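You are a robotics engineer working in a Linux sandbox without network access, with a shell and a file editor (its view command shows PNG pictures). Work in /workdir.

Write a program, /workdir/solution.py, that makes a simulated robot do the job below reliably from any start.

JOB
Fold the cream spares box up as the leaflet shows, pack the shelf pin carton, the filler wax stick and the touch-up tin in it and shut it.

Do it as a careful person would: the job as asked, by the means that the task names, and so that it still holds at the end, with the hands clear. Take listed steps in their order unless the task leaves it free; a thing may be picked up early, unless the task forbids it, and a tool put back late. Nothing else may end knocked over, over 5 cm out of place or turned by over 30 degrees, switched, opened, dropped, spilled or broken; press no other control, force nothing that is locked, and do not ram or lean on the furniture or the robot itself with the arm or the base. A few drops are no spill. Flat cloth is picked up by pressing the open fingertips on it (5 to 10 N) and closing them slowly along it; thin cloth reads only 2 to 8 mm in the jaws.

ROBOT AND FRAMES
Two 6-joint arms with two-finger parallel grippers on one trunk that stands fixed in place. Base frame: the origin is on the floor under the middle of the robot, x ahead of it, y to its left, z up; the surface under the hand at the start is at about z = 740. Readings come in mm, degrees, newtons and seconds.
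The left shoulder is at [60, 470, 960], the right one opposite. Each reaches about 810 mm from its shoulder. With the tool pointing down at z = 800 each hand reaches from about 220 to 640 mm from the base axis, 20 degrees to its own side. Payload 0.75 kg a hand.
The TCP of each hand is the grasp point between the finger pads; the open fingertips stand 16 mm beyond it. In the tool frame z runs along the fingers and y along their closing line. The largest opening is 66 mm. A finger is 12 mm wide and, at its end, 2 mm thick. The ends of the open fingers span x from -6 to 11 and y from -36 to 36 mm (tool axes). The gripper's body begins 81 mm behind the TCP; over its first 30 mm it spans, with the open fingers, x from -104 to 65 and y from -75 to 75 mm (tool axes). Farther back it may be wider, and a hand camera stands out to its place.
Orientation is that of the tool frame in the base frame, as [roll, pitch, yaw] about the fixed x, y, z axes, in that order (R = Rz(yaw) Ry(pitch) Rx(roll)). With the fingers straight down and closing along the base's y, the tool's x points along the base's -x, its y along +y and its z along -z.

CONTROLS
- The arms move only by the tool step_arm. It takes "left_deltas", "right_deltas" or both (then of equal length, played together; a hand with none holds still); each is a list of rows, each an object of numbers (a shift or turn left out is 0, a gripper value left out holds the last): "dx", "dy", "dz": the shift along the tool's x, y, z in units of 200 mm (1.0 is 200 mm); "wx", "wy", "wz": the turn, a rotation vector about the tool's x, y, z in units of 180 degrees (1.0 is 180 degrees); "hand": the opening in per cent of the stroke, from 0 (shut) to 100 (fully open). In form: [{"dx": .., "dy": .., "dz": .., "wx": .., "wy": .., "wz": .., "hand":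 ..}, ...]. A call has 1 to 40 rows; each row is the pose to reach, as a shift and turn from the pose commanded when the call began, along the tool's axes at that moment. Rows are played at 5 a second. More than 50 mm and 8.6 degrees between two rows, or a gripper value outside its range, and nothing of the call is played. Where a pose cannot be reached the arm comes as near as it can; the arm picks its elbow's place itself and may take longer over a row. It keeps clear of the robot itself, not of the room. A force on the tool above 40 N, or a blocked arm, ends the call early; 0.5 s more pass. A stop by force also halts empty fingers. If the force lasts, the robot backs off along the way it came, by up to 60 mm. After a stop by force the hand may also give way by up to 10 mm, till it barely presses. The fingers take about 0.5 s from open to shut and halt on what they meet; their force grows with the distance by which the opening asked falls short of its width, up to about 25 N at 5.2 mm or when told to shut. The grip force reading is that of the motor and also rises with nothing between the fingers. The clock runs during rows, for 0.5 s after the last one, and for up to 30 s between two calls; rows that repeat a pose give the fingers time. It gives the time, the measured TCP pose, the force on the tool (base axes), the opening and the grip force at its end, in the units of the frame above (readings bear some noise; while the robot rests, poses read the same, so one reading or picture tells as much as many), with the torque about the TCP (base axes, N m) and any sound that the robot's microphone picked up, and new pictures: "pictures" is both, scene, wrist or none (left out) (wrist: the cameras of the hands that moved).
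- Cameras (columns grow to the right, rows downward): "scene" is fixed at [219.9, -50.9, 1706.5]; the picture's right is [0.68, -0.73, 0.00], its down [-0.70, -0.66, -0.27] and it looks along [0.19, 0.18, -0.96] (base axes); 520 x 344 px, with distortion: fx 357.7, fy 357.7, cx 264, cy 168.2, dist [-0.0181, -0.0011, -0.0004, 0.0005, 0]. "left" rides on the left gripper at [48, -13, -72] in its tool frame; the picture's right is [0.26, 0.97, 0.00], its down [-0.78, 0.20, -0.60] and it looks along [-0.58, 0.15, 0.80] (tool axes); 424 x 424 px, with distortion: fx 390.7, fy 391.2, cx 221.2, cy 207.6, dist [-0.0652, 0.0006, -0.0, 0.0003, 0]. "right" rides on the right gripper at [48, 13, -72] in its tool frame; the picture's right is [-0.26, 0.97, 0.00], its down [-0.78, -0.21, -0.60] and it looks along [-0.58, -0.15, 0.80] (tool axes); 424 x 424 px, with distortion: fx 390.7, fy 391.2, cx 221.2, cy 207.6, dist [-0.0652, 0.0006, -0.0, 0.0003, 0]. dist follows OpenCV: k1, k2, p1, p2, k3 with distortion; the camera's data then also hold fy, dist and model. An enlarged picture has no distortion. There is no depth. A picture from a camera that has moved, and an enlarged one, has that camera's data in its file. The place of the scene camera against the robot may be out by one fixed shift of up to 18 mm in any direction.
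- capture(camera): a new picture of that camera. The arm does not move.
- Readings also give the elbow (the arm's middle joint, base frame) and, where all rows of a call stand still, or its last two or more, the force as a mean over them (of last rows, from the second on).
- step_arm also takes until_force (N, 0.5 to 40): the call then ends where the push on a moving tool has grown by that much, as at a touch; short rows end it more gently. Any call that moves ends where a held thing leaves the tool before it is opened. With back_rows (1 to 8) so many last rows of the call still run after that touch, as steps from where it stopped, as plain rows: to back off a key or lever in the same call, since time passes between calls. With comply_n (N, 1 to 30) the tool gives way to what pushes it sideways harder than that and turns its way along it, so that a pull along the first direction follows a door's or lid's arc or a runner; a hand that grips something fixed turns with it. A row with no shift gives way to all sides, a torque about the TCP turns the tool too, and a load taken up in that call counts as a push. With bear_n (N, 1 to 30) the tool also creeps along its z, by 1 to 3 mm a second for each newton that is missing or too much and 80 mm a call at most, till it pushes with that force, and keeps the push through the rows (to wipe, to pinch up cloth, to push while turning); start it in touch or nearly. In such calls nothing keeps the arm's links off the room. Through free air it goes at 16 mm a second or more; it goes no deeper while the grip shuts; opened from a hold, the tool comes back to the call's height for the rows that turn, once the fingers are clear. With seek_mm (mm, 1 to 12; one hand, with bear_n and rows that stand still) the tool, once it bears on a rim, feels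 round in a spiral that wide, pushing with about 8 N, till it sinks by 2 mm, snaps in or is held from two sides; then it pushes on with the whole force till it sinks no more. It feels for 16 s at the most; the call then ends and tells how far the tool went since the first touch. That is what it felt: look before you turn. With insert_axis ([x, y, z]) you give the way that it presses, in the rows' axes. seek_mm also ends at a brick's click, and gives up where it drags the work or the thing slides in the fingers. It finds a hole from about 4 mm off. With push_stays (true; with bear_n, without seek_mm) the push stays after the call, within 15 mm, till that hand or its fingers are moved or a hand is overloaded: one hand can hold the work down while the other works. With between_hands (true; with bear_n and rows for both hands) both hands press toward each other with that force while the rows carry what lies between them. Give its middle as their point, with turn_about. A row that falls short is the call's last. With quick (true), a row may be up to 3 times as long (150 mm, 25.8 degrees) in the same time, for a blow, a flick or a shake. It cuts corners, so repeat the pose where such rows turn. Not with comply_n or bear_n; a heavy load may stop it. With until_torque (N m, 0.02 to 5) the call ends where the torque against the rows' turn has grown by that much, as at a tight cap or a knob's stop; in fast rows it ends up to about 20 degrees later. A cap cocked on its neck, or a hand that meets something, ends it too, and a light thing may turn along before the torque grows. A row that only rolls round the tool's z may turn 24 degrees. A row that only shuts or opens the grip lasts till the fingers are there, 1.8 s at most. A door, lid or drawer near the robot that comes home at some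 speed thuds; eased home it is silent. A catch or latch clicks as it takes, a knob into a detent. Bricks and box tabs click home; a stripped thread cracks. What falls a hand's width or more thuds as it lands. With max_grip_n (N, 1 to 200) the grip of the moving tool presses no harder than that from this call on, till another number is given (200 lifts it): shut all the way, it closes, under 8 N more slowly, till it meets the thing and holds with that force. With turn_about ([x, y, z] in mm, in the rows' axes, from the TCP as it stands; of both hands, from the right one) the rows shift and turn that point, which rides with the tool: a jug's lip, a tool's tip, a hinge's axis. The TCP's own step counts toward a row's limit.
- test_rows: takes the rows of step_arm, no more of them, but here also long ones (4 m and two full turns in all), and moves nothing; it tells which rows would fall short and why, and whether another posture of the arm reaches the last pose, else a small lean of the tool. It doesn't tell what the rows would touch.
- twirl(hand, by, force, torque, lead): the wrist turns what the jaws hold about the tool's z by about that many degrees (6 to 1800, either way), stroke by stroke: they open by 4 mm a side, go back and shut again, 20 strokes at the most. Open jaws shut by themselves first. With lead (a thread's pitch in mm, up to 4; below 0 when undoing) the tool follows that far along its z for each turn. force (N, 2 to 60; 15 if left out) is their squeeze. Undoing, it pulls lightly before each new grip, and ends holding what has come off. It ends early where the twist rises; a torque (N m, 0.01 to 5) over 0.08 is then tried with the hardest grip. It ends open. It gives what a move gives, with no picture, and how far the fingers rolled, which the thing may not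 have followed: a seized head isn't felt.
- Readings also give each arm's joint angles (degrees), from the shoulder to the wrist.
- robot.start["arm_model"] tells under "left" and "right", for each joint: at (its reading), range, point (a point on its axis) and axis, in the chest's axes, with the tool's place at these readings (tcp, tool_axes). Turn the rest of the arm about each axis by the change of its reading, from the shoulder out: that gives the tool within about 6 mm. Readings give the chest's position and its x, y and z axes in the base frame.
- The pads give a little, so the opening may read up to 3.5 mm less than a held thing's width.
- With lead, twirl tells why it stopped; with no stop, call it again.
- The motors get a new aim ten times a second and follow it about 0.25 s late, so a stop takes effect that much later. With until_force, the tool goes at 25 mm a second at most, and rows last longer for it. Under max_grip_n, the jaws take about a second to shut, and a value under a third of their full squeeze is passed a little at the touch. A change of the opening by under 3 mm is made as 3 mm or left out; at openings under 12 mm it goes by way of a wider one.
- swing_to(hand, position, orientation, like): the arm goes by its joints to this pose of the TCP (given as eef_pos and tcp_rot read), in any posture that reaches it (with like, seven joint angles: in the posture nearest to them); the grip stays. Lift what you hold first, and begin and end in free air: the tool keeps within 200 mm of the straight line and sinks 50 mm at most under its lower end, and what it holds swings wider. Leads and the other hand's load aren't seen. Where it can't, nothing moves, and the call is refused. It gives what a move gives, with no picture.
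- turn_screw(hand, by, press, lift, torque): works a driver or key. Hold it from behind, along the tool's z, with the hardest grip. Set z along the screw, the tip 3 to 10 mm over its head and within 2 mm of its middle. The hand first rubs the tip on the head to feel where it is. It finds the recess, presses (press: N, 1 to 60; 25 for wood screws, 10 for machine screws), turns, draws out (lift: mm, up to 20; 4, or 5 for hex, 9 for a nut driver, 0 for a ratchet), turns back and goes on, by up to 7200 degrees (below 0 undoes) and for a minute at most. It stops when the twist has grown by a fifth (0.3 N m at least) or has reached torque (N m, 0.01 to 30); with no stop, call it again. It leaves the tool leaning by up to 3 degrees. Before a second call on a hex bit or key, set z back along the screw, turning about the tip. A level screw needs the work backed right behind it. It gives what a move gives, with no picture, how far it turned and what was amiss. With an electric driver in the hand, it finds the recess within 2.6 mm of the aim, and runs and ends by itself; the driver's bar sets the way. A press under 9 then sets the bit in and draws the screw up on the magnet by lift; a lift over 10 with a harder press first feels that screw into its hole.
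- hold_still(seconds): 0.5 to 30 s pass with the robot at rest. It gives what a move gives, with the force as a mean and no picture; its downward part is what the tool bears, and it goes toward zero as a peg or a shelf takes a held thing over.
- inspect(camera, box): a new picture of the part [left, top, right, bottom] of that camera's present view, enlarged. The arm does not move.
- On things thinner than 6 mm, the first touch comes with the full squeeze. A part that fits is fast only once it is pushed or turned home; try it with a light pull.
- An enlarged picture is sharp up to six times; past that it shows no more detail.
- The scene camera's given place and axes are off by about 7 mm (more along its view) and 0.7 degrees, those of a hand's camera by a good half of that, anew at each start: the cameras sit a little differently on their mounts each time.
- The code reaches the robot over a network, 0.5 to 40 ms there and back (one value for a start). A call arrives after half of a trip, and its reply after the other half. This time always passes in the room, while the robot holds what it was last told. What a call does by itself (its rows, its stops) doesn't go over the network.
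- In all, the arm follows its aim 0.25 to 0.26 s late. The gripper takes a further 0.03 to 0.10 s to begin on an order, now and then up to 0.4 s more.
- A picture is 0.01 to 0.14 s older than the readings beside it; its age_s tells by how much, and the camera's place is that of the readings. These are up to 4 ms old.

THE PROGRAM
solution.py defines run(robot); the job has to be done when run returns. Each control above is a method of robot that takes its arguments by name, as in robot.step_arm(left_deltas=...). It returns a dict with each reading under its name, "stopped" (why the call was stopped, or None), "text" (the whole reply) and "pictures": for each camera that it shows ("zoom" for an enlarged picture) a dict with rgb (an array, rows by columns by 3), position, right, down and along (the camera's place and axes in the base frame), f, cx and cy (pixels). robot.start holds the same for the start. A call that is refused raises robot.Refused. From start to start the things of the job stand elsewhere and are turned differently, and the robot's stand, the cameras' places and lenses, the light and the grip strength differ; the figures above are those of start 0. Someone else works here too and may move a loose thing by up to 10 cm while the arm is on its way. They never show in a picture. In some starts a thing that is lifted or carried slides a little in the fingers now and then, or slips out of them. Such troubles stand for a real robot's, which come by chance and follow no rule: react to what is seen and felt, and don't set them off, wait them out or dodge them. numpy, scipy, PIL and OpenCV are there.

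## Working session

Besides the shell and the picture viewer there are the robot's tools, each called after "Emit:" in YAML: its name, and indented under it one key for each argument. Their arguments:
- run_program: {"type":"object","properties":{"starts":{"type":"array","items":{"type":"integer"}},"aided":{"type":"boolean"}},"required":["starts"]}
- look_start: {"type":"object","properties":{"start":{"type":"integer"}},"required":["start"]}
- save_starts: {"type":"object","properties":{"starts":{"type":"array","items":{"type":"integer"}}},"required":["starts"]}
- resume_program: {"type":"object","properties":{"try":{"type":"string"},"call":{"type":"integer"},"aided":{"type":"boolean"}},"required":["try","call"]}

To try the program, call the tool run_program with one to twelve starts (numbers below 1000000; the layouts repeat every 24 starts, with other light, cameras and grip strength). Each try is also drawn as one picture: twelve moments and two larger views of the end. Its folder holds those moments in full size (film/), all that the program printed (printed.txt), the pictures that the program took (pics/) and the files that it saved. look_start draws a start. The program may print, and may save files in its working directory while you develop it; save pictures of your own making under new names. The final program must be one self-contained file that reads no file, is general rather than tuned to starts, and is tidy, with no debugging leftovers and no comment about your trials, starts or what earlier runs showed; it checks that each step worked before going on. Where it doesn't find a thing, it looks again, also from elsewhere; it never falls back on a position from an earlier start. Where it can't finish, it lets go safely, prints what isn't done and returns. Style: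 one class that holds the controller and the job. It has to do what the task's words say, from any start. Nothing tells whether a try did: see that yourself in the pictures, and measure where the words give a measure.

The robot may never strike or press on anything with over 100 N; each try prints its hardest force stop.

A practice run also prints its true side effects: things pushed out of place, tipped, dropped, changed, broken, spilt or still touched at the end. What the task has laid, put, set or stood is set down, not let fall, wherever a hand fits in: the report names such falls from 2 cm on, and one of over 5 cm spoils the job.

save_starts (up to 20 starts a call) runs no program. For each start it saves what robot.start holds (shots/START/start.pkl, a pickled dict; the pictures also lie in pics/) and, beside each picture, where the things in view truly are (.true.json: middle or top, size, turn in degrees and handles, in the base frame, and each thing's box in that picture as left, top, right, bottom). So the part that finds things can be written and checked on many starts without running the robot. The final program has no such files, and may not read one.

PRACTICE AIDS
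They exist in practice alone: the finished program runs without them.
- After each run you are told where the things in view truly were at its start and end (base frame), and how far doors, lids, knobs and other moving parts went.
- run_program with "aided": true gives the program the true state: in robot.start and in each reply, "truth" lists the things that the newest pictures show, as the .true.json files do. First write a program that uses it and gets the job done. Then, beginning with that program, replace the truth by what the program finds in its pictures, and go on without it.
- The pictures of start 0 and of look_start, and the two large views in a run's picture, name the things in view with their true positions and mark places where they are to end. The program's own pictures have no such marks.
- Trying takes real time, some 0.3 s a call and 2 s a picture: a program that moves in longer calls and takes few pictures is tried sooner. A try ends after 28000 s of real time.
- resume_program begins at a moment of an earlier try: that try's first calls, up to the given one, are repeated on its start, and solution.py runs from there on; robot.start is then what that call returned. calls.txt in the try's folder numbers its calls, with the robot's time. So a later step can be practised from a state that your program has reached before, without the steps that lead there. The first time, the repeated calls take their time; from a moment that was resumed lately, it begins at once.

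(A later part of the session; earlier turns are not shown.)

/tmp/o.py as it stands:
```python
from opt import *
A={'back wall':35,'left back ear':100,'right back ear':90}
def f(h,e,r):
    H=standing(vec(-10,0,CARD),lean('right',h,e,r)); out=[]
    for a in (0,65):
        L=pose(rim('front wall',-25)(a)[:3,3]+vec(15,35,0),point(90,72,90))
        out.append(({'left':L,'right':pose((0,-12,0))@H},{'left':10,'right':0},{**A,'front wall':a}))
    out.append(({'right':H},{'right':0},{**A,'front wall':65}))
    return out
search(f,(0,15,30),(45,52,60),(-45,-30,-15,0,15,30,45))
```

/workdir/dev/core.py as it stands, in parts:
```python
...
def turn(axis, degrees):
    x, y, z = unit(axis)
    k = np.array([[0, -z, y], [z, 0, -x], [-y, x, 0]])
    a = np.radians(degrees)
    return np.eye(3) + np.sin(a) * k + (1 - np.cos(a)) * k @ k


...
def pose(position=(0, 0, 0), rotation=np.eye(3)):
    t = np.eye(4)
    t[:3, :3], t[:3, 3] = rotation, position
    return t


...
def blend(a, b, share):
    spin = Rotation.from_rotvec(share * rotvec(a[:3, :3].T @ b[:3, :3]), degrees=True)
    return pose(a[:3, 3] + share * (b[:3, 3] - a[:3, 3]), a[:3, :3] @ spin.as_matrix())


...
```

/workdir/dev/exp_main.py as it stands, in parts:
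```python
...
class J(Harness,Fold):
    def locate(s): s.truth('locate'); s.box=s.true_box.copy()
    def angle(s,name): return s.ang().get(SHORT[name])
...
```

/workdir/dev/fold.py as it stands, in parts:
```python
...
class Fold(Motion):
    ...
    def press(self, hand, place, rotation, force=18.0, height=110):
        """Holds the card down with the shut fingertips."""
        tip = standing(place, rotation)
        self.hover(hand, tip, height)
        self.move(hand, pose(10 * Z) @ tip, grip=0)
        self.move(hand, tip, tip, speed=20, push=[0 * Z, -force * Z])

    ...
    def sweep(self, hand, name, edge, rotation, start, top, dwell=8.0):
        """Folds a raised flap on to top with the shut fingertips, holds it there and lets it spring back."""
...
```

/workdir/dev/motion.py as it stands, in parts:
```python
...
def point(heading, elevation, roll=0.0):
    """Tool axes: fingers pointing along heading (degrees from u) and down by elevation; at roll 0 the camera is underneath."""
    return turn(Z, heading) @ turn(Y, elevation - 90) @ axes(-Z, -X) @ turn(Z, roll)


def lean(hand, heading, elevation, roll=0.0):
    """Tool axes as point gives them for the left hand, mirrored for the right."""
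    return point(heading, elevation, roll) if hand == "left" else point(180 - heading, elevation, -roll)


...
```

```bash
cd /workdir; cat dev/model.py dev/motion.py dev/harness.py
```

```text
from core import *


def flap(parent, hinge, heading, outline):
    """A panel: its parent, its frame when flat (x away from the crease, z inward) and its outline in that frame."""
    frame = pose((*hinge, CARD / 2), turn(Z, heading))
    corners = apply(inv(frame), [(u, v, CARD / 2) for u, v in outline])
    return parent, frame, corners if cv2.contourArea(corners[:, :2].astype(np.float32), True) > 0 else corners[::-1]


def mirrored(half):
    return half + [(-u, v) for u, v in half[::-1]]


def build_panels():
    panels = {
        "base": flap(None, (0, 0), 0, mirrored([(93.3, -54), (93.3, 54)])),
        "front wall": flap("base", (0, -54), -90, mirrored([(5.5, -106), (10.7, -115), (89.9, -115), (89.9, -54)])),
        "back wall": flap("base", (0, 54), 90, mirrored([(89.9, 54), (89.9, 115)])),
        "lid": flap("back wall", (0, 115), 90, mirrored([(82, 115), (82, 219.4)])),
        "tuck flap": flap("lid", (0, 219.4), 90,
                          mirrored([(77.8, 219.4), (77.8, 253), (76.5, 261), (71.5, 269), (64, 273.8), (56, 275.2)]))}
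    ear = [(89.9, 57.5), (136.5, 57.5), (140.3, 61), (140.3, 97.5), (115.5, 111.5), (89.9, 113.3)]
    wing = [(82, 117), (91, 119.5), (100, 123.5), (108, 129.5), (116.5, 138), (125, 149), (134.4, 162.5),
            (134.4, 195.3), (82, 213.8)]
    for side, g in SIDE.items():
        for name, parent, hinge, outline in (
                ("front ear", "front wall", (89.9, -54), [(u, -v) for u, v in ear]),
                ("back ear", "back wall", (89.9, 54), ear),
                ("lid wing", "lid", (82, 179), wing),
                ("outer wall", "base", (93.3, 0), [(93.3, -55.6), (154.25, -55.6), (154.25, 55.6), (93.3, 55.6)]),
                ("wall top", side + " outer wall", (154.25, 0),
                 [(154.25, -51.6), (161.15, -51.4), (161.15, 51.4), (154.25, 51.6)]),
                ("inner wall", side + " wall top", (161.15, 0),
                 [(161.15, -51.4), (220.7, -48.4), (220.7, 48.4), (161.15, 51.4)])):
            panels[f"{side} {name}"] = flap(parent, (g * hinge[0], hinge[1]), 90 - 90 * g,
                                            [(g * u, v) for u, v in outline])
    return panels


PANELS = build_panels()


def panel_pose(name, angles):
    """A panel's frame in the box's frame, with the creases bent by these angles."""
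    parent, flat, _ = PANELS[name]
    if parent is None:
        return flat
    return panel_pose(parent, angles) @ inv(PANELS[parent][1]) @ flat @ pose(rotation=turn(-Y, angles.get(name, 0)))


def panel_length(name):
    return PANELS[name][2][:, 0].max()


def within(outline, points):
    """Which points lie inside the polygon, seen along z."""
    a, b, p = outline[:, None, :2], np.roll(outline, -1, 0)[:, None, :2], points[None, :, :2]
    spans = (a[..., 1] > p[..., 1]) != (b[..., 1] > p[..., 1])
    crossing = a[..., 0] + (p[..., 1] - a[..., 1]) * (b[..., 0] - a[..., 0]) / (b[..., 1] - a[..., 1] + 1e-9)
    return (spans & (p[..., 0] < crossing)).sum(0) % 2 == 1


def finger_points(opening, depths=(0, 1, 2, 3)):
    """Points on the edges of both fingers at these depths behind their ends, from the fingertips' frame."""
    return np.array([finger_corner(opening + 1.0 * outer, finger, depth, across, outer) - TIP[:3, 3]
                     for finger in (-1, 1) for across in (-1, 1) for outer in (0, 1) for depth in depths])


def touch(edge, rotation, overlap=8.0, face=-1, opening=0.0):
    """The fingertip pose that meets a panel's outer (-1) or inner (1) face, reaching overlap mm past its edge."""
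    points = finger_points(opening, (0, overlap))
    local = points @ rotation.T @ edge[:3, :3]
    gap = face * local[:, 2]
    out = np.average(local[:, 0] + points[:, 2], weights=np.exp(gap.min() - gap)) + overlap
    return pose(apply(edge, (-out, 0, face * (CARD / 2 - gap.min()))), rotation)


def rim(name, along=0.0, angles=None):
    """The frame of a point on a panel's free edge, as a function of its crease's angle."""
    return lambda angle: panel_pose(name, {**(angles or {}), name: angle}) @ pose((panel_length(name), along, 0))


def standing(place, rotation, opening=0.0):
    """The fingertip pose whose lowest point is as high as place."""
    return pose(place - Z * (finger_points(opening) @ rotation[2]).min(), rotation)


def crease_force(name, angle, lever):
    """About how hard a flap pushes back, lever mm from its crease, while it is being folded."""
    outline = PANELS[name][2]
    return np.ptp(outline[outline[:, 0] < 1, 1]) * (1.3 * np.tanh(angle / 10) + 0.005 * angle) / lever
from core import *


def point(heading, elevation, roll=0.0):
    """Tool axes: fingers pointing along heading (degrees from u) and down by elevation; at roll 0 the camera is underneath."""
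    return turn(Z, heading) @ turn(Y, elevation - 90) @ axes(-Z, -X) @ turn(Z, roll)


def lean(hand, heading, elevation, roll=0.0):
    """Tool axes as point gives them for the left hand, mirrored for the right."""
    return point(heading, elevation, roll) if hand == "left" else point(180 - heading, elevation, -roll)


class Motion(Core):
    def play(self, paths, **options):
        """Plays rows of (fingertip pose, push, opening) in the base frame, allowing for the joints' give."""
        count = max(len(path) for path in paths.values())
        for first in range(0, count, 40):
            rows, ends = {}, {}
            for hand, path in paths.items():
                joints = solve(hand, self.goal[hand] @ inv(TIP), self.joints(hand) + self.offset[hand])
                drag, rows[hand + "_deltas"] = self.drag[hand], []
                for i in range(first, min(first + 40, count)):
                    tip, push, grip = path[min(i, len(path) - 1)]
                    before, joints = joints, solve(hand, tip @ inv(TIP), joints)
                    weight = weight_torque(hand, joints)
                    stiction = STICTION + LOAD_STICTION * abs(weight)
                    drag = np.clip(drag + 4 * (joints - before), -stiction, stiction)
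                    _, points, joint_axes = linkage(hand, joints)
                    load = (joint_axes * np.cross(tip[:3, 3] - points, push / 1000)).sum(1)
                    aim = forward(hand, joints - self.offset[hand] - SAG * weight + drag + SOFTNESS * load)
                    step = inv(self.aim[hand]) @ aim
                    values = np.r_[step[:3, 3] / 200, rotvec(step[:3, :3]) / 180, np.clip(grip / 0.66, 0, 100)]
                    rows[hand + "_deltas"].append(dict(zip(("dx", "dy", "dz", "wx", "wy", "wz", "hand"), values.tolist())))
                    ends[hand] = aim, tip, drag, push, grip
            reply = self.call("step_arm", **rows, **options)
            for hand, end in ends.items():
                self.aim[hand], self.goal[hand], self.drag[hand], self.push[hand], self.grip[hand] = end
            if reply["stopped"] or "out of reach" in reply["text"]:
                raise Failed("stopped")
        return reply

    def line(self, hand, *waypoints, speed=150.0, grip=None, push=None):
        """Rows through waypoints in the box's frame; grip and push hold one value for all or one for each."""
        rows = [(self.goal[hand], self.push[hand], self.grip[hand] if grip is None or np.ndim(grip) else grip)]
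        pushes = np.broadcast_to(rows[0][1] if push is None else np.array(push) @ self.box[:3, :3].T, (len(waypoints), 3))
        grips = np.broadcast_to(rows[0][2] if grip is None else grip, len(waypoints))
        for waypoint, force, opening in zip(waypoints, pushes, grips):
            (a, pushed, opened), b = rows[-1], self.box @ waypoint
            count = max(5 * norm(b[:3, 3] - a[:3, 3]) / speed, norm(rotvec(a[:3, :3].T @ b[:3, :3])) / 7,
                        norm(force - pushed) / 2.5, 1)
            for share in np.linspace(0, 1, int(np.ceil(count - 1e-6)) + 1)[1:]:
                rows.append((blend(a, b, share), pushed + share * (force - pushed), opened + share * (opening - opened)))
        return rows[1:]

    def move(self, hand, *waypoints, speed=150.0, grip=None, push=None, **options):
        return self.play({hand: self.line(hand, *waypoints, speed=speed, grip=grip, push=push)}, **options)

    def at(self, hand):
        return inv(self.box) @ self.goal[hand]

    def shift(self, hand, step=(0, 0, 0), **options):
        return self.move(hand, pose(step) @ self.at(hand), **options)

    def wait(self, seconds):
        self.call("hold_still", seconds=seconds)
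import pickle, time, os, glob, traceback
import numpy as np
from lib import true_box
from core import *
SHORT={'back wall':'BW','front wall':'FW','left back ear':'LBE','left front ear':'LFE','right back ear':'RBE','right front ear':'RFE','left inner wall':'LI','right inner wall':'RI','left wall top':'LT','right wall top':'RT','left outer wall':'LO','right outer wall':'RO','lid':'LID','tuck flap':'TUCK','left lid wing':'LW','right lid wing':'RW'}
class Harness:
    """Mixin: logging, checkpoints."""
    def __init__(s,robot):
        s._f=open('log.txt','w'); s._t0=time.time(); s._rec=[]; s._moves=[]; s.n=0; s._truth=robot.start.get('truth')
        super().__init__(robot)
        s.resumed=None
        if robot.start.get('clock',0)>0:
            key=s._key(robot.start); fs=sorted(glob.glob(f'/workdir/runs/*/ck_*_{key}.pkl'))
            if not fs:
                st=os.getcwd().split('_start')[-1].split('_')[0]
                al=glob.glob(f'/workdir/runs/*_start{st}*/ck_*.pkl'); fs=sorted(al,key=lambda f:(-round(abs(float(f.split('_')[-2])-robot.start['clock']),0),f))
            s.__dict__.update(pickle.load(open(fs[-1],'rb'))); s.resumed=fs[-1].split('/')[-1].split('_')[2]; s.log('resumed',fs[-1],key)
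    def _key(s,r): return f"{r['clock']:.1f}_{round(r['left_eef_pos'][0])}"
    def log(s,*a):
        np.set_printoptions(precision=1,suppress=True,linewidth=250)
        print(f"[{s.n} {s.readings.get('clock',0):.0f}s]",*[round(float(x),2) if isinstance(x,(float,np.floating)) else x for x in a],file=s._f,flush=True)
    def call(s,control,**k):
        try: r=super().call(control,**k)
        except s.robot.Refused as e: s.n+=1; s.log('REFUSED',control,e); raise
        s.n+=1
        if r.get('stopped'): s.log('STOPPED',r['stopped'])
        ex=[l for l in r['text'].split('\n') if not l.startswith(('left_','right_','chest','clock','taken')) and 'times; it has' not in l and 'joints allow' not in l]
        if ex: s.log('  text:',ex)
        if r.get('truth'): s._truth=r['truth']
        for c,p in (r.get('pictures') or {}).items():
            s._rec.append(dict(n=s.n,cam=k.get('camera',c),pic=p,truth=r.get('truth'),read={a:b for a,b in s.readings.items() if a not in('pictures','text','truth','arm_model')},box=s.box.copy(),offset=dict(s.offset),mount=dict(s.mount),scene_fix=s.scene_fix.copy(),tag=getattr(s,'tag',None)))
        return r
    def play(s,paths,**k):
        a0=s.full_angles(); start={h:(s.goal[h],0,s.grip[h]) for h in SIDE}
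        try: return super().play(paths,**k)
        finally: s._moves.append(dict(n=s.n,box=s.box.copy(),paths={h:[start[h]]+list(paths.get(h,[])) for h in SIDE},a0=a0,a1=s.full_angles(),joints={h:s.joints(h) for h in SIDE}))
    def full_angles(s): return {x['name'][17:]:x['now'] for x in s._truth or [] if 'now' in x}
    def truth(s,tag=''):
        t=s._truth
        if not t: return
        ang={SHORT[x['name'][17:]]:x['now'] for x in t if 'now' in x}
        b=[x for x in t if x['name']=='cream spares box']; D=None
        if b:
            TB=true_box(t,all(abs(a)<2 for a in ang.values()))
            if not hasattr(s,'gauge'): s.gauge=s.box@inv(TB)
            D=inv(s.box)@s.gauge@TB; s.true_box=s.gauge@TB
        s.log('TRUTH',tag,' '.join(f'{k}={v:.0f}' for k,v in sorted(ang.items()) if abs(v)>.5),*([] if D is None else ['| box err',D[:2,3],rotvec(D[:3,:3])[2],'tilt',b[0]['tilt'],'z',b[0]['centre'][2]]))
        return ang
    def ang(s): return {SHORT[x['name'][17:]]:x['now'] for x in s._truth if 'now' in x}
    def state(s,tag,*hands):
        for h in hands or SIDE:
            T=s.tip(h); G=inv(s.box)@s.goal[h]
            s.log(tag,h[0],'tip',T[:3,3],'err',T[:3,3]-G[:3,3],'rot',rotvec(T[:3,:3]@G[:3,:3].T),'F',s.box[:3,:3].T@s.readings[h+'_force'],'w',s.opening(h))
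    def checkpoint(s,name):
        r=s.call('hold_still',seconds=0.5)
        pickle.dump({k:v for k,v in s.__dict__.items() if not k.startswith('_') and k not in('robot','readings')},open(f'ck_{s.n}_{name}_{s._key(r)}.pkl','wb')); s.log('CHECKPOINT',name,s.n)
    def main(s,f):
        try: f()
        except Exception as e: s.log(traceback.format_exc(limit=-3) if not isinstance(e,Failed) else 'FAILED '+str(e)+' '+str([f'{x.name}:{x.lineno}' for x in traceback.extract_tb(e.__traceback__)]))
        pickle.dump(s._rec,open('rec.pkl','wb')); pickle.dump(s._moves,open('moves.pkl','wb')); s.log('real time',time.time()-s._t0)
```

```bash
cd /workdir; cat dev/fold.py
```

```text
from motion import *
from model import *

OTHER = {"left": "right", "right": "left"}


class Fold(Motion):
    def travel(self, hand, tip):
        """The fingertips go straight to a pose in the base frame while the wrist turns as its joints allow."""
        start = self.goal[hand]
        a, b = solve(hand, start @ inv(TIP)), solve(hand, tip @ inv(TIP))
        count = int(max(norm(b[3:] - a[3:]) / 20, 1)) + 2
        way = [pose(start[:3, 3] + s * (tip - start)[:3, 3], forward(hand, a + s * (b - a))[:3, :3])
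               for s in np.linspace(0, 1, count)[1:]]
        self.move(hand, *[inv(self.box) @ t for t in way], speed=220)

    def hover(self, hand, tip, height=110):
        """Rises, then goes to a place above this pose."""
        now = self.at(hand)
        if now[2, 3] < height - 5:
            self.shift(hand, (height - now[2, 3]) * Z)
        self.travel(hand, self.box @ pose((*tip[:2, 3], height), tip[:3, :3]))

    def withdraw(self, hand, height=100):
        now = self.at(hand)
        self.move(hand, now, pose(max(height - now[2, 3], 0) * Z) @ now, push=0 * Z)
        self.travel(hand, self.park_pose(hand))

    def press(self, hand, place, rotation, force=18.0, height=110):
        """Holds the card down with the shut fingertips."""
        tip = standing(place, rotation)
        self.hover(hand, tip, height)
        self.move(hand, pose(10 * Z) @ tip, grip=0)
        self.move(hand, tip, tip, speed=20, push=[0 * Z, -force * Z])

    def unpress(self, hand):
        self.move(hand, self.at(hand), pose(10 * Z) @ self.at(hand), push=0 * Z, speed=40)

    def drag_to(self, x, spot):
        """Slides the blank under both hands till it lies square, x mm ahead of the robot."""
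        target = pose((x, 0, self.box[2, 3]), turn(Z, -90))
        tips = {}
        for hand, g in SIDE.items():
            rotation = self.box[:3, :3].T @ target[:3, :3] @ lean(hand, 20, 60)
            self.press(hand, vec(g * spot[0], spot[1], CARD), rotation, 12)
            tips[hand] = self.at(hand)
        gap = inv(self.box) @ target
        count = int(max(norm(apply(gap, tip[:3, 3]) - tip[:3, 3]) for tip in tips.values()) / 12) + 2
        paths = {}
        for hand, tip in tips.items():
            way = [pose(apply(blend(np.eye(4), gap, s), tip[:3, 3]), tip[:3, :3]) for s in np.linspace(0, 1, count)]
            pull = 5 * unit(way[-1][:3, 3] - way[-2][:3, 3])
            paths[hand] = self.line(hand, *way, way[-1], push=pull - 12 * Z)
        self.play(paths)
        self.play({hand: self.line(hand, self.at(hand), pose(15 * Z) @ self.at(hand), push=0 * Z) for hand in SIDE})
        self.box = target

    def pry(self, hand, name, edge, rotation, top, force):
        """Raises a flat flap by friction on its edge; edge(angle) is the frame of that edge, x outward."""
        points = finger_points(14) @ rotation.T
        points = points[points[:, 2] < points[:, 2].min() + 1]
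        ahead = points @ edge(0)[:3, 0]
        contact = points[ahead < ahead.min() + 0.3].mean(0)
        contact[2] = points[:, 2].min() + CARD / 2

        def place(angle, out, up=0.0):
            return pose(apply(edge(angle), (out, 0, 0)) - contact + up * Z, rotation)

        def push(angle, share=1.0):
            return edge(angle)[:3, :3] @ vec(-force, 0, share * crease_force(name, angle, panel_length(name)))

        self.move(hand, place(0, 10, 25), place(0, 8, 7), grip=14)
        self.move(hand, place(0, 5, 1), place(0, 3), speed=15)
        sink = np.clip(self.tip(hand)[2, 3] - place(0, 3)[2, 3], -0.5, 2.5)
        self.move(hand, place(0, -1.5, -sink), speed=12)
        holder = OTHER[hand]
        hold = self.push[holder] @ self.box[:3, :3]
        self.play({hand: self.line(hand, self.at(hand), push=push(0) - 1.5 * Z),
                   holder: self.line(holder, self.at(holder), push=hold - 0.45 * push(0))})
        self.log("pry", sink, self.tip(hand)[:3, 3] - place(0, 0)[:3, 3])
        angles = np.r_[1.5, 3, 4.5, 6, np.linspace(8, top, int(top / 6) + 1)]
        self.move(hand, *[place(a, -1.5) for a in angles], push=list(map(push, angles)))
        self.truth("pried")
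        self.state("pry", hand)
        self.wait(6)
        angles = top * np.linspace(1, 0.45, 5)
        self.move(hand, *[place(a, -1.5) for a in angles], push=[push(a, 2 * a / top - 1) for a in angles])
        self.play({hand: self.line(hand, place(angles[-1], 0), place(angles[-1], 10), push=0 * Z, speed=40),
                   holder: self.line(holder, self.at(holder), push=hold)})

    def sweep(self, hand, name, edge, rotation, start, top, dwell=8.0):
        """Folds a raised flap on to top with the shut fingertips, holds it there and lets it spring back."""
        lever = panel_length(name) - 9

        def place(angle, out=0.0):
            tip = touch(edge(angle) @ pose(out * X), rotation(angle), 10)
            tip[2, 3] = max(tip[2, 3], standing(Z, rotation(angle))[2, 3])
            return tip

        def force(angle, share=1.0):
            return edge(angle)[:3, :3] @ vec(-3 if angle < 50 else 0, 0, crease_force(name, angle, lever)) * share

        self.move(hand, place(start - 6, 18), grip=0)
        self.move(hand, place(start - 6), place(start), speed=50)
        angles = np.linspace(start, top, int((top - start) / 9) + 1)
        self.move(hand, *map(place, angles), push=[force(a) for a in angles])
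        self.truth("top")
        self.state("top", hand)
        self.wait(dwell)
        angles = np.linspace(top, 0.45 * top, int(top / 20) + 1)
        self.move(hand, *map(place, angles), push=[force(a, max(2 * a / top - 1.3, 0)) for a in angles])
        self.truth("sprung")

    def raise_flap(self, hand, name, edge, rotation, tops, force):
        self.hover(hand, pose(edge(0)[:3, 3], rotation), 80)
        self.locate()
        for top in tops * 3:
            self.pry(hand, name, edge, rotation, top, force)
            self.locate()
            if self.angle(name) > 8:
                return
        raise Failed(f"the {name} would not lift")

    def crease_back_ear(self, hand):
        name, holder = hand + " back ear", OTHER[hand]
        edge = rim(name, 25 * SIDE[hand])
        self.press(holder, vec(30 * SIDE[holder], 80, CARD), lean(holder, 55, 60))
        self.raise_flap(hand, name, edge, lean(hand, 0, 76, -90), [45], 11)
        self.sweep(hand, name, edge, lambda a: lean(hand, 0, 60, -90), self.angle(name), 170)
        self.withdraw(hand)
        self.withdraw(holder)

    def ear_grip(self, wall, lag):
        ear = panel_pose("right back ear", {"back wall": wall, "right back ear": 90})
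        return pose(apply(ear, (36, 27, 0)), turn(X, wall - lag) @ axes(-Z, -Y))

    def take_back_ear(self, lag):
        start = self.angle("back wall")
        tip = self.ear_grip(start, lag)
        self.hover("right", tip, 100)
        self.move("right", pose(30 * Z) @ tip, grip=36)
        self.move("right", tip, speed=60)
        self.state("ear", "right")
        self.shift("right", grip=0)
        return start

    def lift_back_wall(self, top, lag):
        """Stands the back wall up by its right ear, and keeps hold of it."""
        start = self.take_back_ear(lag)
        self.move("right", *[self.ear_grip(a, lag) for a in np.linspace(start, top, int((top - start) / 6) + 1)], push=-4 * Z)
        self.truth("raised")
        self.state("raised", "right")

    def carry_box(self, hand, x):
        target = pose((x, 0, self.box[2, 3]), turn(Z, -90))
        self.move(hand, inv(self.box) @ target @ self.at(hand), speed=80)
        self.box = target
        self.state("carried", hand)
        self.truth("carried")
        self.shift(hand, grip=30)

    def crease_back_wall(self, x):
        self.press("left", vec(-45, 10, CARD), lean("left", 45, 60))
        self.locate()
        self.lift_back_wall(72, 30)
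        self.wait(5)
        self.move("right", *[self.ear_grip(a, 30) for a in (64, 56, 48, 40)], push=0 * Z)
        self.withdraw("left")
        self.carry_box("right", x)

    def crease_front_wall(self):
        edge = rim("front wall", -65)
        self.press("right", vec(-48, 0, CARD), lean("right", -20, 52, -28), 22)
        self.raise_flap("left", "front wall", edge, point(90, 73, 90), [11, 50], 12)
        self.unpress("right")
        self.press("right", vec(-10, 22, CARD), lean("right", 15, 48), 22, 30)
        self.locate()
        self.sweep("left", "front wall", edge,
                   lambda a: turn(Y, -np.interp(a, (40, 110), (0, 36))) @ point(90, 70, 90), self.angle("front wall"), 174)

    def crease_front_ear(self, hand):
        name = hand + " front ear"
        edge = rim(name, -20 * SIDE[hand], {"front wall": 90})

        def rotation(angle):
            return turn(np.cross(edge(angle)[:3, 2], Z), 22) @ lean(hand, 45, 90)

        self.hover(hand, touch(edge(-15), rotation(-6)), 90)
        self.sweep(hand, name, edge, rotation, -5, 172)
        self.withdraw(hand)
```

View /workdir/start0/pics/000_scene.png

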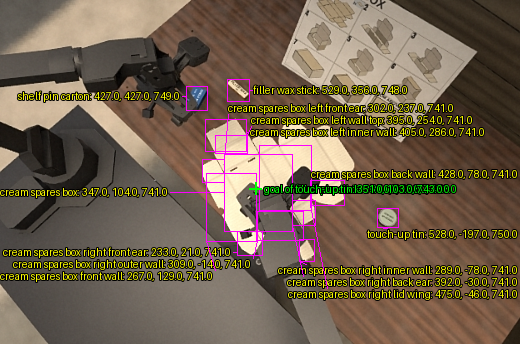

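```bash
cd /workdir; cat dev/clear.py dev/opt.py dev/o.py dev/cl.py dev/l.sh dev/mont.py; ls tmp pics | head -80; ls runs | tail -20
```

```text
"""Rough clearance check (dev only)."""
from model import *
from scipy.spatial import cKDTree
def _box(lo,hi,step=9):
    g=[np.linspace(a,b,max(2,int((b-a)/step)+1)) for a,b in zip(lo,hi)]
    P=np.stack(np.meshgrid(*g,indexing='ij'),-1).reshape(-1,3)
    return P[(np.isclose(P,lo)|np.isclose(P,hi)).any(1)]-TIP[:3,3]
BODY={'rail':_box((-18,-75,-111),(18,75,-81)),'d405':_box((-104,-23,-125),(-18,23,-81)),'cam':_box((18,-28,-111),(65,28,-72)),'wrist':_box((-28,-28,-215),(28,28,-111))}
def parts(opening):
    f=[]
    for d in np.arange(14,98,7.):
        e=min(d,55)
        for s in(-1,1):
            for a in(-1,0,1):
                for o in(0,1):
                    p=finger_corner(opening,s,e,a,o); p[2]=16.5-d; f.append(p-TIP[:3,3])
    f=np.array(f)
    return {**BODY,'finger':f[f[:,2]<-30]}
def _panel_pts(n):
    o=PANELS[n][2]; x,y=np.meshgrid(np.arange(o[:,0].min(),o[:,0].max(),5.),np.arange(o[:,1].min(),o[:,1].max(),5.))
    P=np.c_[x.ravel(),y.ravel(),0*x.ravel()]; P=P[within(o,P)]
    return np.vstack([P]+[np.linspace(a,b,int(norm(b-a)/4)+2) for a,b in zip(o,np.roll(o,-1,0))])
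PP={n:_panel_pts(n) for n in PANELS}
import functools
names=[n for n in PANELS for _ in PP[n]]
@functools.lru_cache(200)
def _tree(a): return cKDTree(np.vstack([apply(panel_pose(n,dict(a)),PP[n]) for n in PANELS]))
parts=functools.lru_cache(200)(parts)
def clearances(tips,grips,angles,box=None,limit=8):
    """tips in the box frame"""
    T=_tree(tuple(sorted(angles.items())))
    G={h:{k:apply(tips[h],p) for k,p in parts(grips[h]).items()} for h in tips}; out={}
    for h in G:
        for k,p in G[h].items():
            d,i=T.query(p,distance_upper_bound=45); j=d.argmin(); out[f'{h[0]}.{k}-{names[i[j]%len(names)]}']=d[j]-1.4
            out[f'{h[0]}.{k}-table']=p[:,2].min()
        if box is not None:
            out[f'{h[0]}.reach']=600-stretch(h,box@tips[h]@inv(TIP))
            q=solve(h,box@tips[h]@inv(TIP)); m=np.minimum(q-JOINT_LOW,JOINT_HIGH-q); out[f'{h[0]}.q{m.argmin()+1}']=2*m.min(); out[f'{h[0]}.sing']=q[4]-3
            P=apply(box,np.vstack(list(G[h].values()))); out[f'{h[0]}.plate']=np.maximum(P[:,0]-182,P[:,2]-840).min()
    if len(G)==2:
        for k,p in G['left'].items():
            t=cKDTree(p)
            for m,q in G['right'].items(): out[f'l.{k}-r.{m}']=t.query(q,distance_upper_bound=45)[0].min()
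    return {k:round(float(v)) for k,v in out.items() if v<limit}
from clear import *
from motion import point,lean
import itertools
BOX=pose((390,0,740),turn(Z,-90))
def worst(cases,box=BOX,skip=()):
    out={}
    for tips,grips,ang in cases:
        for k,v in clearances(tips,grips,ang,box,40).items(): 
            if not any(x in k for x in skip): out[k]=min(v,out.get(k,99))
    return sorted(out.items(),key=lambda x:x[1])[:5] or [('none',40)]
def search(f,*ranges,n=5,box=BOX):
    R=[(worst(f(*p),box),p) for p in itertools.product(*ranges)]
    R.sort(key=lambda r:-r[0][0][1])
    for w,p in R[:n]: print(p,w)
def climb(f,lo,hi,n=500,box=BOX,skip=(),seed=0,show=2):
    rng=np.random.default_rng(seed); lo,hi=np.array(lo,float),np.array(hi,float); R=[]
    for i in range(n):
        p=rng.uniform(lo,hi) if i<n//3 else np.clip(R[rng.integers(6)][2]+rng.normal(size=len(lo))*(hi-lo)*0.12*(1.15-i/n),lo,hi)
        p=p.round(); w=worst(f(*p),box,skip); R.append((sum(np.exp(-v/4) for _,v in w),w,p)); R.sort(key=lambda r:r[0])
    for _,w,p in R[:show]: print(p.astype(int).tolist(),w)
from opt import *
A={'back wall':35,'left back ear':95,'right back ear':90}
B=pose((410,0,740),turn(Z,-90))
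def f(u,v,h,e,r,t,el,yaw):
    H=standing(vec(u,v,CARD),lean('right',h,e,r)); out=[]
    for a in (70,100,125,150,174):
        R=blend(pose(rotation=point(90,72,90)),pose(rotation=turn(Y,-t)@point(90,el,yaw)),np.interp(a,(40,120),(0,1)))[:3,:3]
        L=touch(rim('front wall',u-45)(a),R,10)
        out.append(({'left':pose(vec(8,15,0)*np.sin(np.radians(a)))@L,'right':H},{'left':0,'right':0},{**A,'front wall':a}))
    return out
climb(f,(-30,18,-30,45,-60,10,70,0),(40,24,30,75,60,50,110,150),box=B,skip=('l.finger-front wall','l.finger-left front ear'),show=3)
import sys,glob,pickle
from clear import *
run=sorted(glob.glob(f'/workdir/runs/{sys.argv[1] if len(sys.argv)>1 else ""}*'))[-1]
for m in pickle.load(open(run+'/moves.pkl','rb')):
    N=max(len(p) for p in m['paths'].values()); out={}
    for i in sorted(set(np.linspace(1,N-1,min(N-1,6)).round().astype(int))):
        rows={h:p[min(i,len(p)-1)] for h,p in m['paths'].items()}; s=i/(N-1)
        ang={k:m['a0'].get(k,v)*(1-s)+v*s for k,v in m['a1'].items()}
        for k,v in clearances({h:inv(m['box'])@r[0] for h,r in rows.items()},{h:r[2] for h,r in rows.items()},ang,m['box'],5).items(): out[k]=min(v,out.get(k,99))
    if out: print(m['n'],out)
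#!/bin/bash
N=$(ls /workdir/runs | tail -1 | cut -c1-3); for D in $(ls -dv /workdir/runs/${3:-$N}_*); do echo == $D; grep -E "${2:-.}" $D/log.txt | cut -c1-${1:-220}; done
import sys,glob
from PIL import Image,ImageDraw
# mont.py run cols scale [ids...]  -> tmp/a.png
run=sorted(glob.glob(f'/workdir/runs/{sys.argv[1]}*'))[-1]; cols=int(sys.argv[2]); sc=float(sys.argv[3])
fs=sorted(f for f in glob.glob(run+'/pics/*.png') if '/000_' not in f)
if len(sys.argv)>4:
    sel=[]
    for a in sys.argv[4:]:
        if ':' in a: sel+=fs[slice(*[int(x) if x else None for x in a.split(':')])]
        else: sel+=[f for f in fs if f.split('/')[-1].startswith(a.zfill(3)+'_')]
    fs=sel
ims=[Image.open(f).convert('RGB') for f in fs]
w=int(max(i.width for i in ims)*sc); h=int(max(i.height for i in ims)*sc)
W=Image.new('RGB',(w*cols,h*((len(ims)+cols-1)//cols)))
for k,(f,i) in enumerate(zip(fs,ims)):
    if i.width==i.height: i=i.rotate(180)
    i=i.point(lambda v:int(255*(v/255)**0.75))
    i=i.resize((int(i.width*sc),int(i.height*sc)),Image.LANCZOS); ImageDraw.Draw(i).text((3,3),f.split('/')[-1][:-4],fill=(0,255,0))
    W.paste(i,((k%cols)*w,(k//cols)*h))
W.save('/workdir/tmp/a.png'); print(run,len(ims),W.size)
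pics:

tmp:
a.png
cal1.pkl
cal1.py
cal2.py
cal3.py
cal4.py
cams.pkl
lay.py
m0.png
m1.png
rect.png
rect.py
t.py
tab.py
024_start138
024_start18
024_start42
024_start66
024_start90
025_start18
025_start42
026_start18
027_start18
028_start18
029_start18
030_start18
031_start18
032_start18
033_start18
034_start18
035_start18
036_start18
037_start18
038_start18
```

```bash
cd /workdir; python3 - <<'E'
s=open('dev/fold.py').read()
old=s[s.index('        self.press("right", vec(-10, 22, CARD)'):s.index('    def crease_front_ear')]
new='''        self.press("right", vec(-20, 22, CARD), lean("right", -16, 67, -48), 22, 30)
        self.locate()
        first, last = pose(rotation=point(90, 72, 90)), pose(rotation=turn(Y, -45) @ point(90, 93, 89))
        self.sweep("left", "front wall", edge, lambda a: blend(first, last, np.interp(a, (40, 120), (0, 1)))[:3, :3],
                   self.angle("front wall"), 174)

'''
open('dev/fold.py','w').write(s.replace(old,new))
E
```

```text
(no output)
```

Emit:
resume_program:
  try: "037_start18"
  call: 103
  aided: true

```text
start 18: the program ran to its end; ended at 232 s after 29 calls; force stops 1, the hardest at 40 N; side effects: sp box is still touched; sp box front is still touched; picture: runs/039_start18/film.png
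truly, at the start (base frame, mm): cream spares box middle [371.0, -6.0, 741.0], turned -90.0 degrees; shelf pin carton middle [312.0, 276.0, 749.0], turned -107.0 degrees; cream spares box inside top [375.0, -6.0, 743.0], turned -90.0 degrees; filler wax stick middle [486.0, 245.0, 748.0], turned 90.0 degrees; touch-up tin middle [296.0, -285.0, 750.0], turned 113.0 degrees; cream spares box left front ear middle [288.0, 108.0, 741.0], turned to -0.0 degrees (shut 90.0, open 0.0); cream spares box left wall top middle [371.0, 152.0, 741.0], turned to 0.0 degrees (shut 90.0, open 0.0); cream spares box left outer wall middle [371.0, 118.0, 741.0], turned to -0.0 degrees (shut 90.0, open 0.0); cream spares box left inner wall middle [371.0, 185.0, 741.0], turned to 0.0 degrees (shut 90.0, open 0.0); cream spares box left back ear middle [454.0, 107.0, 741.0], turned to 0.0 degrees (shut 90.0, open 0.0); cream spares box front wall middle [286.0, -6.0, 741.0], turned to 0.0 degrees (shut 90.0, open 0.0); cream spares box right front ear middle [287.0, -119.0, 741.0], turned to -0.0 degrees (shut 90.0, open 0.0); cream spares box right outer wall middle [370.0, -130.0, 741.0], turned to -0.0 degrees (shut 90.0, open 0.0); cream spares box back wall middle [455.0, -6.0, 741.0], turned to -0.0 degrees (shut 90.0, open 0.0); cream spares box right wall top middle [370.0, -164.0, 741.0], turned to 0.0 degrees (shut 90.0, open 0.0); cream spares box left lid wing middle [539.0, 98.0, 741.0], turned to 0.0 degrees (shut 90.0, open 0.0)
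truly, at the end (base frame, mm): cream spares box middle [404.0, 6.0, 741.0], turned -89.0 degrees; shelf pin carton middle [312.0, 276.0, 749.0], turned -107.0 degrees; cream spares box inside top [408.0, 6.0, 743.0], turned -89.0 degrees; filler wax stick middle [486.0, 245.0, 748.0], turned 90.0 degrees; cream spares box left front ear middle [365.0, 113.0, 770.0], turned to -39.9 degrees (shut 90.0, open 0.0); cream spares box front wall middle [376.0, 5.0, 757.0], turned to 149.0 degrees (shut 90.0, open 0.0); cream spares box back wall middle [484.0, 7.0, 759.0], turned to 34.4 degrees (shut 90.0, open 0.0); cream spares box left outer wall middle [402.0, 130.0, 742.0], turned to 0.1 degrees (shut 90.0, open 0.0); cream spares box left back ear middle [467.0, 100.0, 777.0], turned to 83.1 degrees (shut 90.0, open 0.0); cream spares box left inner wall middle [401.0, 197.0, 742.0], turned to -0.0 degrees (shut 90.0, open 0.0); cream spares box lid middle [552.0, 9.0, 805.0], turned to -0.2 degrees (shut 90.0, open 0.0); cream spares box right front ear middle [370.0, -103.0, 770.0], turned to -39.9 degrees (shut 90.0, open 0.0); cream spares box right outer wall middle [407.0, -118.0, 742.0], turned to 0.0 degrees (shut 90.0, open 0.0); cream spares box left lid wing middle [550.0, 113.0, 806.0], turned to 0.0 degrees (shut 90.0, open 0.0); cream spares box right lid wing middle [554.0, -96.0, 806.0], turned to 0.0 degrees (shut 90.0, open 0.0); cream spares box right inner wall middle [408.0, -185.0, 742.0], turned to -0.0 degrees (shut 90.0, open 0.0)
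truly, parts that move: cream spares box left front ear turns from 90 (shut) to 0 (open) degrees: -0 at the start, -40.2 to 0.2 on the way, -39.9 at the end; cream spares box left wall top turns from 90 (shut) to 0 (open) degrees: 0 at the start, 0 to 0 on the way, 0 at the end; cream spares box left outer wall turns from 90 (shut) to 0 (open) degrees: -0 at the start, -0 to 0.1 on the way, 0.1 at the end; cream spares box left inner wall turns from 90 (shut) to 0 (open) degrees: 0 at the start, 0 to 0 on the way, -0 at the end; cream spares box left back ear turns from 90 (shut) to 0 (open) degrees: 0 at the start, 0 to 83.1 on the way, 83.1 at the end; cream spares box front wall turns from 90 (shut) to 0 (open) degrees: 0 at the start, 0 to 149.1 on the way, 149 at the end; cream spares box right front ear turns from 90 (shut) to 0 (open) degrees: -0 at the start, -40.2 to -0 on the way, -39.9 at the end; cream spares box right outer wall turns from 90 (shut) to 0 (open) degrees: -0 at the start, -0 to -0 on the way, 0 at the end
```

```bash
cd /workdir; dev/l.sh 200; cd dev; python3 cl.py
```

```text
== /workdir/runs/039_start18
[103 168s] resumed /workdir/runs/037_start18/ck_103_pre_167.9_321.pkl 167.9_321
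[108 181s] TRUTH locate BW=35 LBE=83 RBE=90 | box err [ 0.8 -0.2] 0.12 tilt 0 z 741.0
[112 186s] pry -0.29 [1.3 1.5 0.5]
[113 188s] TRUTH pried BW=35 FW=10 LBE=83 RBE=90 | box err [0. 0.] -0.0 tilt 0 z 741.0
[113 188s] pry l tip [ -63.5 -105.6   13.5] err [ 1.5 -0.1 -0.4] rot [ 0.1 -0.2 -0.3] F [  4.3 -10.2  -7.1] w 15.6
[116 198s] TRUTH locate BW=35 FW=1 LBE=83 RBE=90 | box err [0.  0.4] 0.0 tilt 0 z 741.0
[120 203s] pry -0.21 [0.3 1.5 0.1]
[121 206s] TRUTH pried BW=35 FW=61 LBE=83 RBE=90 | box err [-0.2  0.2] -0.01 tilt 0 z 741.0
[121 206s] pry l tip [-72.  -75.1  45.3] err [-7.  10.3 -2.8] rot [0.1 0.1 1. ] F [-0.1 -4.8 -4.1] w 14.4
[124 216s] TRUTH locate BW=35 FW=30 LBE=83 RBE=90 | box err [-0.  -0.6] 0.23 tilt 0 z 741.0
[129 225s] TRUTH locate BW=34 FW=30 LBE=83 RBE=90 | box err [-1.  1.] -0.0 tilt 0 z 741.0
[132 232s] STOPPED stopped in row 19 (left hand): the force on the tool passed its limit at 40 N (the readings are from after the stop); the commanded pose is now the measured one
[132 232s]   text: ['stops so far: 1, the hardest at 40 N', 'stopped in row 19 (left hand): the force on the tool passed its limit at 40 N (the readings are from after the stop); the commanded pose is
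[132 232s] FAILED stopped ['main:58', 'go:8', 'crease_front_wall:179', 'sweep:106', 'move:57', 'play:35', 'play:40']
[132 232s] real time 110.22
130 {'l.plate': 1}
132 {'l.finger-left front ear': 2}
```

View /workdir/runs/039_start18/film.png

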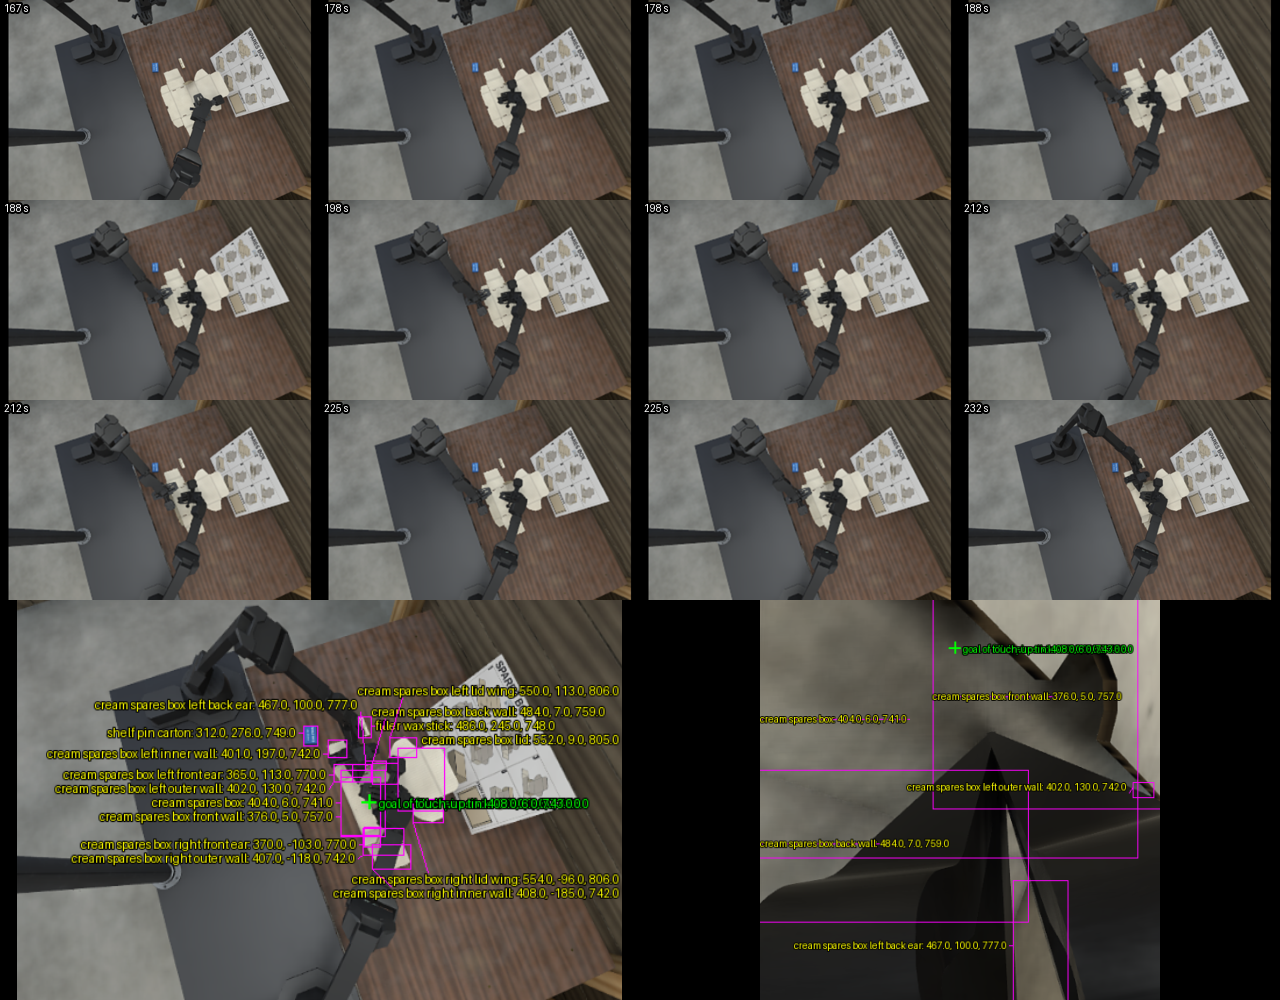

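```bash
cd /workdir; sed -i 's/self.angle("front wall"), 174)/self.angle("front wall"), 150)/' dev/fold.py
```

```text
(no output)
```

Emit:
resume_program:
  try: "037_start18"
  call: 103
  aided: true

```text
start 18: the program ran to its end; ended at 333 s after 63 calls; force stops 0; side effects: none; picture: runs/040_start18/film.png
truly, at the start (base frame, mm): cream spares box middle [371.0, -6.0, 741.0], turned -90.0 degrees; shelf pin carton middle [312.0, 276.0, 749.0], turned -107.0 degrees; cream spares box inside top [375.0, -6.0, 743.0], turned -90.0 degrees; filler wax stick middle [486.0, 245.0, 748.0], turned 90.0 degrees; touch-up tin middle [296.0, -285.0, 750.0], turned 113.0 degrees; cream spares box left front ear middle [288.0, 108.0, 741.0], turned to -0.0 degrees (shut 90.0, open 0.0); cream spares box left wall top middle [371.0, 152.0, 741.0], turned to 0.0 degrees (shut 90.0, open 0.0); cream spares box left outer wall middle [371.0, 118.0, 741.0], turned to -0.0 degrees (shut 90.0, open 0.0); cream spares box left inner wall middle [371.0, 185.0, 741.0], turned to 0.0 degrees (shut 90.0, open 0.0); cream spares box left back ear middle [454.0, 107.0, 741.0], turned to 0.0 degrees (shut 90.0, open 0.0); cream spares box front wall middle [286.0, -6.0, 741.0], turned to 0.0 degrees (shut 90.0, open 0.0); cream spares box right front ear middle [287.0, -119.0, 741.0], turned to -0.0 degrees (shut 90.0, open 0.0); cream spares box right outer wall middle [370.0, -130.0, 741.0], turned to -0.0 degrees (shut 90.0, open 0.0); cream spares box back wall middle [455.0, -6.0, 741.0], turned to -0.0 degrees (shut 90.0, open 0.0); cream spares box right wall top middle [370.0, -164.0, 741.0], turned to 0.0 degrees (shut 90.0, open 0.0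); cream spares box left lid wing middle [539.0, 98.0, 741.0], turned to 0.0 degrees (shut 90.0, open 0.0)
truly, at the end (base frame, mm): cream spares box middle [405.0, 6.0, 742.0], turned -88.0 degrees; shelf pin carton middle [312.0, 276.0, 749.0], turned -107.0 degrees; cream spares box inside top [409.0, 6.0, 743.0], turned -88.0 degrees; filler wax stick middle [486.0, 245.0, 748.0], turned 90.0 degrees; touch-up tin middle [296.0, -285.0, 750.0], turned 113.0 degrees; cream spares box left inner wall middle [399.0, 197.0, 742.0], turned to -0.0 degrees (shut 90.0, open 0.0); cream spares box right inner wall middle [410.0, -185.0, 742.0], turned to -0.0 degrees (shut 90.0, open 0.0); cream spares box left wall top middle [400.0, 164.0, 742.0], turned to 0.3 degrees (shut 90.0, open 0.0); cream spares box right wall top middle [409.0, -152.0, 742.0], turned to 0.3 degrees (shut 90.0, open 0.0); cream spares box right front ear middle [338.0, -108.0, 767.0], turned to -19.5 degrees (shut 90.0, open 0.0); cream spares box left outer wall middle [401.0, 130.0, 742.0], turned to -0.0 degrees (shut 90.0, open 0.0); cream spares box right outer wall middle [408.0, -118.0, 742.0], turned to 0.0 degrees (shut 90.0, open 0.0); cream spares box left front ear middle [362.0, 89.0, 776.0], turned to 102.6 degrees (shut 90.0, open 0.0); cream spares box left back ear middle [467.0, 100.0, 777.0], turned to 83.2 degrees (shut 90.0, open 0.0); cream spares box right back ear middle [472.0, -82.0, 778.0], turned to 90.0 degrees (shut 90.0, open 0.0); cream spares box left lid wing middle [550.0, 114.0, 806.0], turned to 0.0 degrees (shut 90.0, open 0.0)
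truly, parts that move: cream spares box left front ear turns from 90 (shut) to 0 (open) degrees: -0 at the start, -40.1 to 172 on the way, 102.6 at the end; cream spares box left wall top turns from 90 (shut) to 0 (open) degrees: 0 at the start, 0 to 0.3 on the way, 0.3 at the end; cream spares box left outer wall turns from 90 (shut) to 0 (open) degrees: -0 at the start, -0 to 0.1 on the way, -0 at the end; cream spares box left inner wall turns from 90 (shut) to 0 (open) degrees: 0 at the start, 0 to 0 on the way, -0 at the end; cream spares box left back ear turns from 90 (shut) to 0 (open) degrees: 0 at the start, 0 to 83.2 on the way, 83.2 at the end; cream spares box front wall turns from 90 (shut) to 0 (open) degrees: 0 at the start, 0 to 149.9 on the way, 73.9 at the end; cream spares box right front ear turns from 90 (shut) to 0 (open) degrees: -0 at the start, -40.1 to -0 on the way, -19.5 at the end; cream spares box right outer wall turns from 90 (shut) to 0 (open) degrees: -0 at the start, -0.1 to 0.1 on the way, 0 at the end
```

```bash
cd /workdir; dev/l.sh 200 | tail -n +12; cd dev; python3 cl.py
```

```text
[129 225s] TRUTH locate BW=34 FW=30 LBE=83 RBE=90 | box err [-0.4  0. ] 0.13 tilt 0 z 741.0
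[132 231s] TRUTH top BW=34 FW=144 LBE=83 LFE=-18 RBE=90 RFE=-18 | box err [0.  0.6] 0.0 tilt 0 z 741.0
[132 231s] top l tip [-65.5 -12.7  37.5] err [-0.5 -1.4  5.3] rot [-0.  -0.5 -0.1] F [ -9.  -11.4  17.3] w 0.0
[134 243s] TRUTH sprung BW=34 FW=88 LBE=83 LFE=-19 RBE=90 RFE=-19 | box err [0.  0.6] 0.0 tilt 0 z 741.0
[137 248s] CHECKPOINT front 137
[142 262s] TRUTH locate BW=34 FW=88 LBE=83 LFE=-19 RBE=90 RFE=-19 | box err [-1.2  1. ] 0.0 tilt 0 z 742.0
[146 272s] TRUTH top BW=34 FW=75 LBE=83 LFE=172 RBE=90 RFE=-19 | box err [ 0.2 -1. ] 0.59 tilt 0 z 742.0
[146 272s] top l tip [-42.4 -47.9  20.8] err [ 2.  -5.9 -0.6] rot [-0.2  0.  -0.3] F [-9.3 -7.8  2. ] w 0.0
[148 283s] TRUTH sprung BW=34 FW=75 LBE=83 LFE=103 RBE=90 RFE=-19 | box err [ 0.2 -1. ] 0.59 tilt 0 z 741.0
[155 301s] TRUTH locate BW=34 FW=75 LBE=83 LFE=103 RBE=90 RFE=-19 | box err [ 1.6 -0. ] 0.59 tilt 0 z 741.0
[159 311s] TRUTH top BW=34 FW=74 LBE=83 LFE=103 RBE=90 RFE=-20 | box err [0.  0.4] 0.0 tilt 0 z 742.0
[159 311s] top r tip [ 38.5 -51.3  20. ] err [-5.9 -9.3 -1.4] rot [-0.5  0.1  0.6] F [ 8.3 -7.2  2. ] w 0.0
[161 322s] TRUTH sprung BW=34 FW=74 LBE=83 LFE=103 RBE=90 RFE=-20 | box err [0.  0.6] 0.0 tilt 0 z 742.0
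[165 332s] TRUTH locate LBE=83 LFE=103 RBE=90 RFE=-20 | box err [-0.3  0.5] -0.01 tilt 0 z 742.0
[166 333s] CHECKPOINT ears 166
[166 333s] real time 252.68
130 {'l.plate': 0}
134 {'l.finger-left front ear': 3}
158 {'r.finger-right front ear': 1}
```

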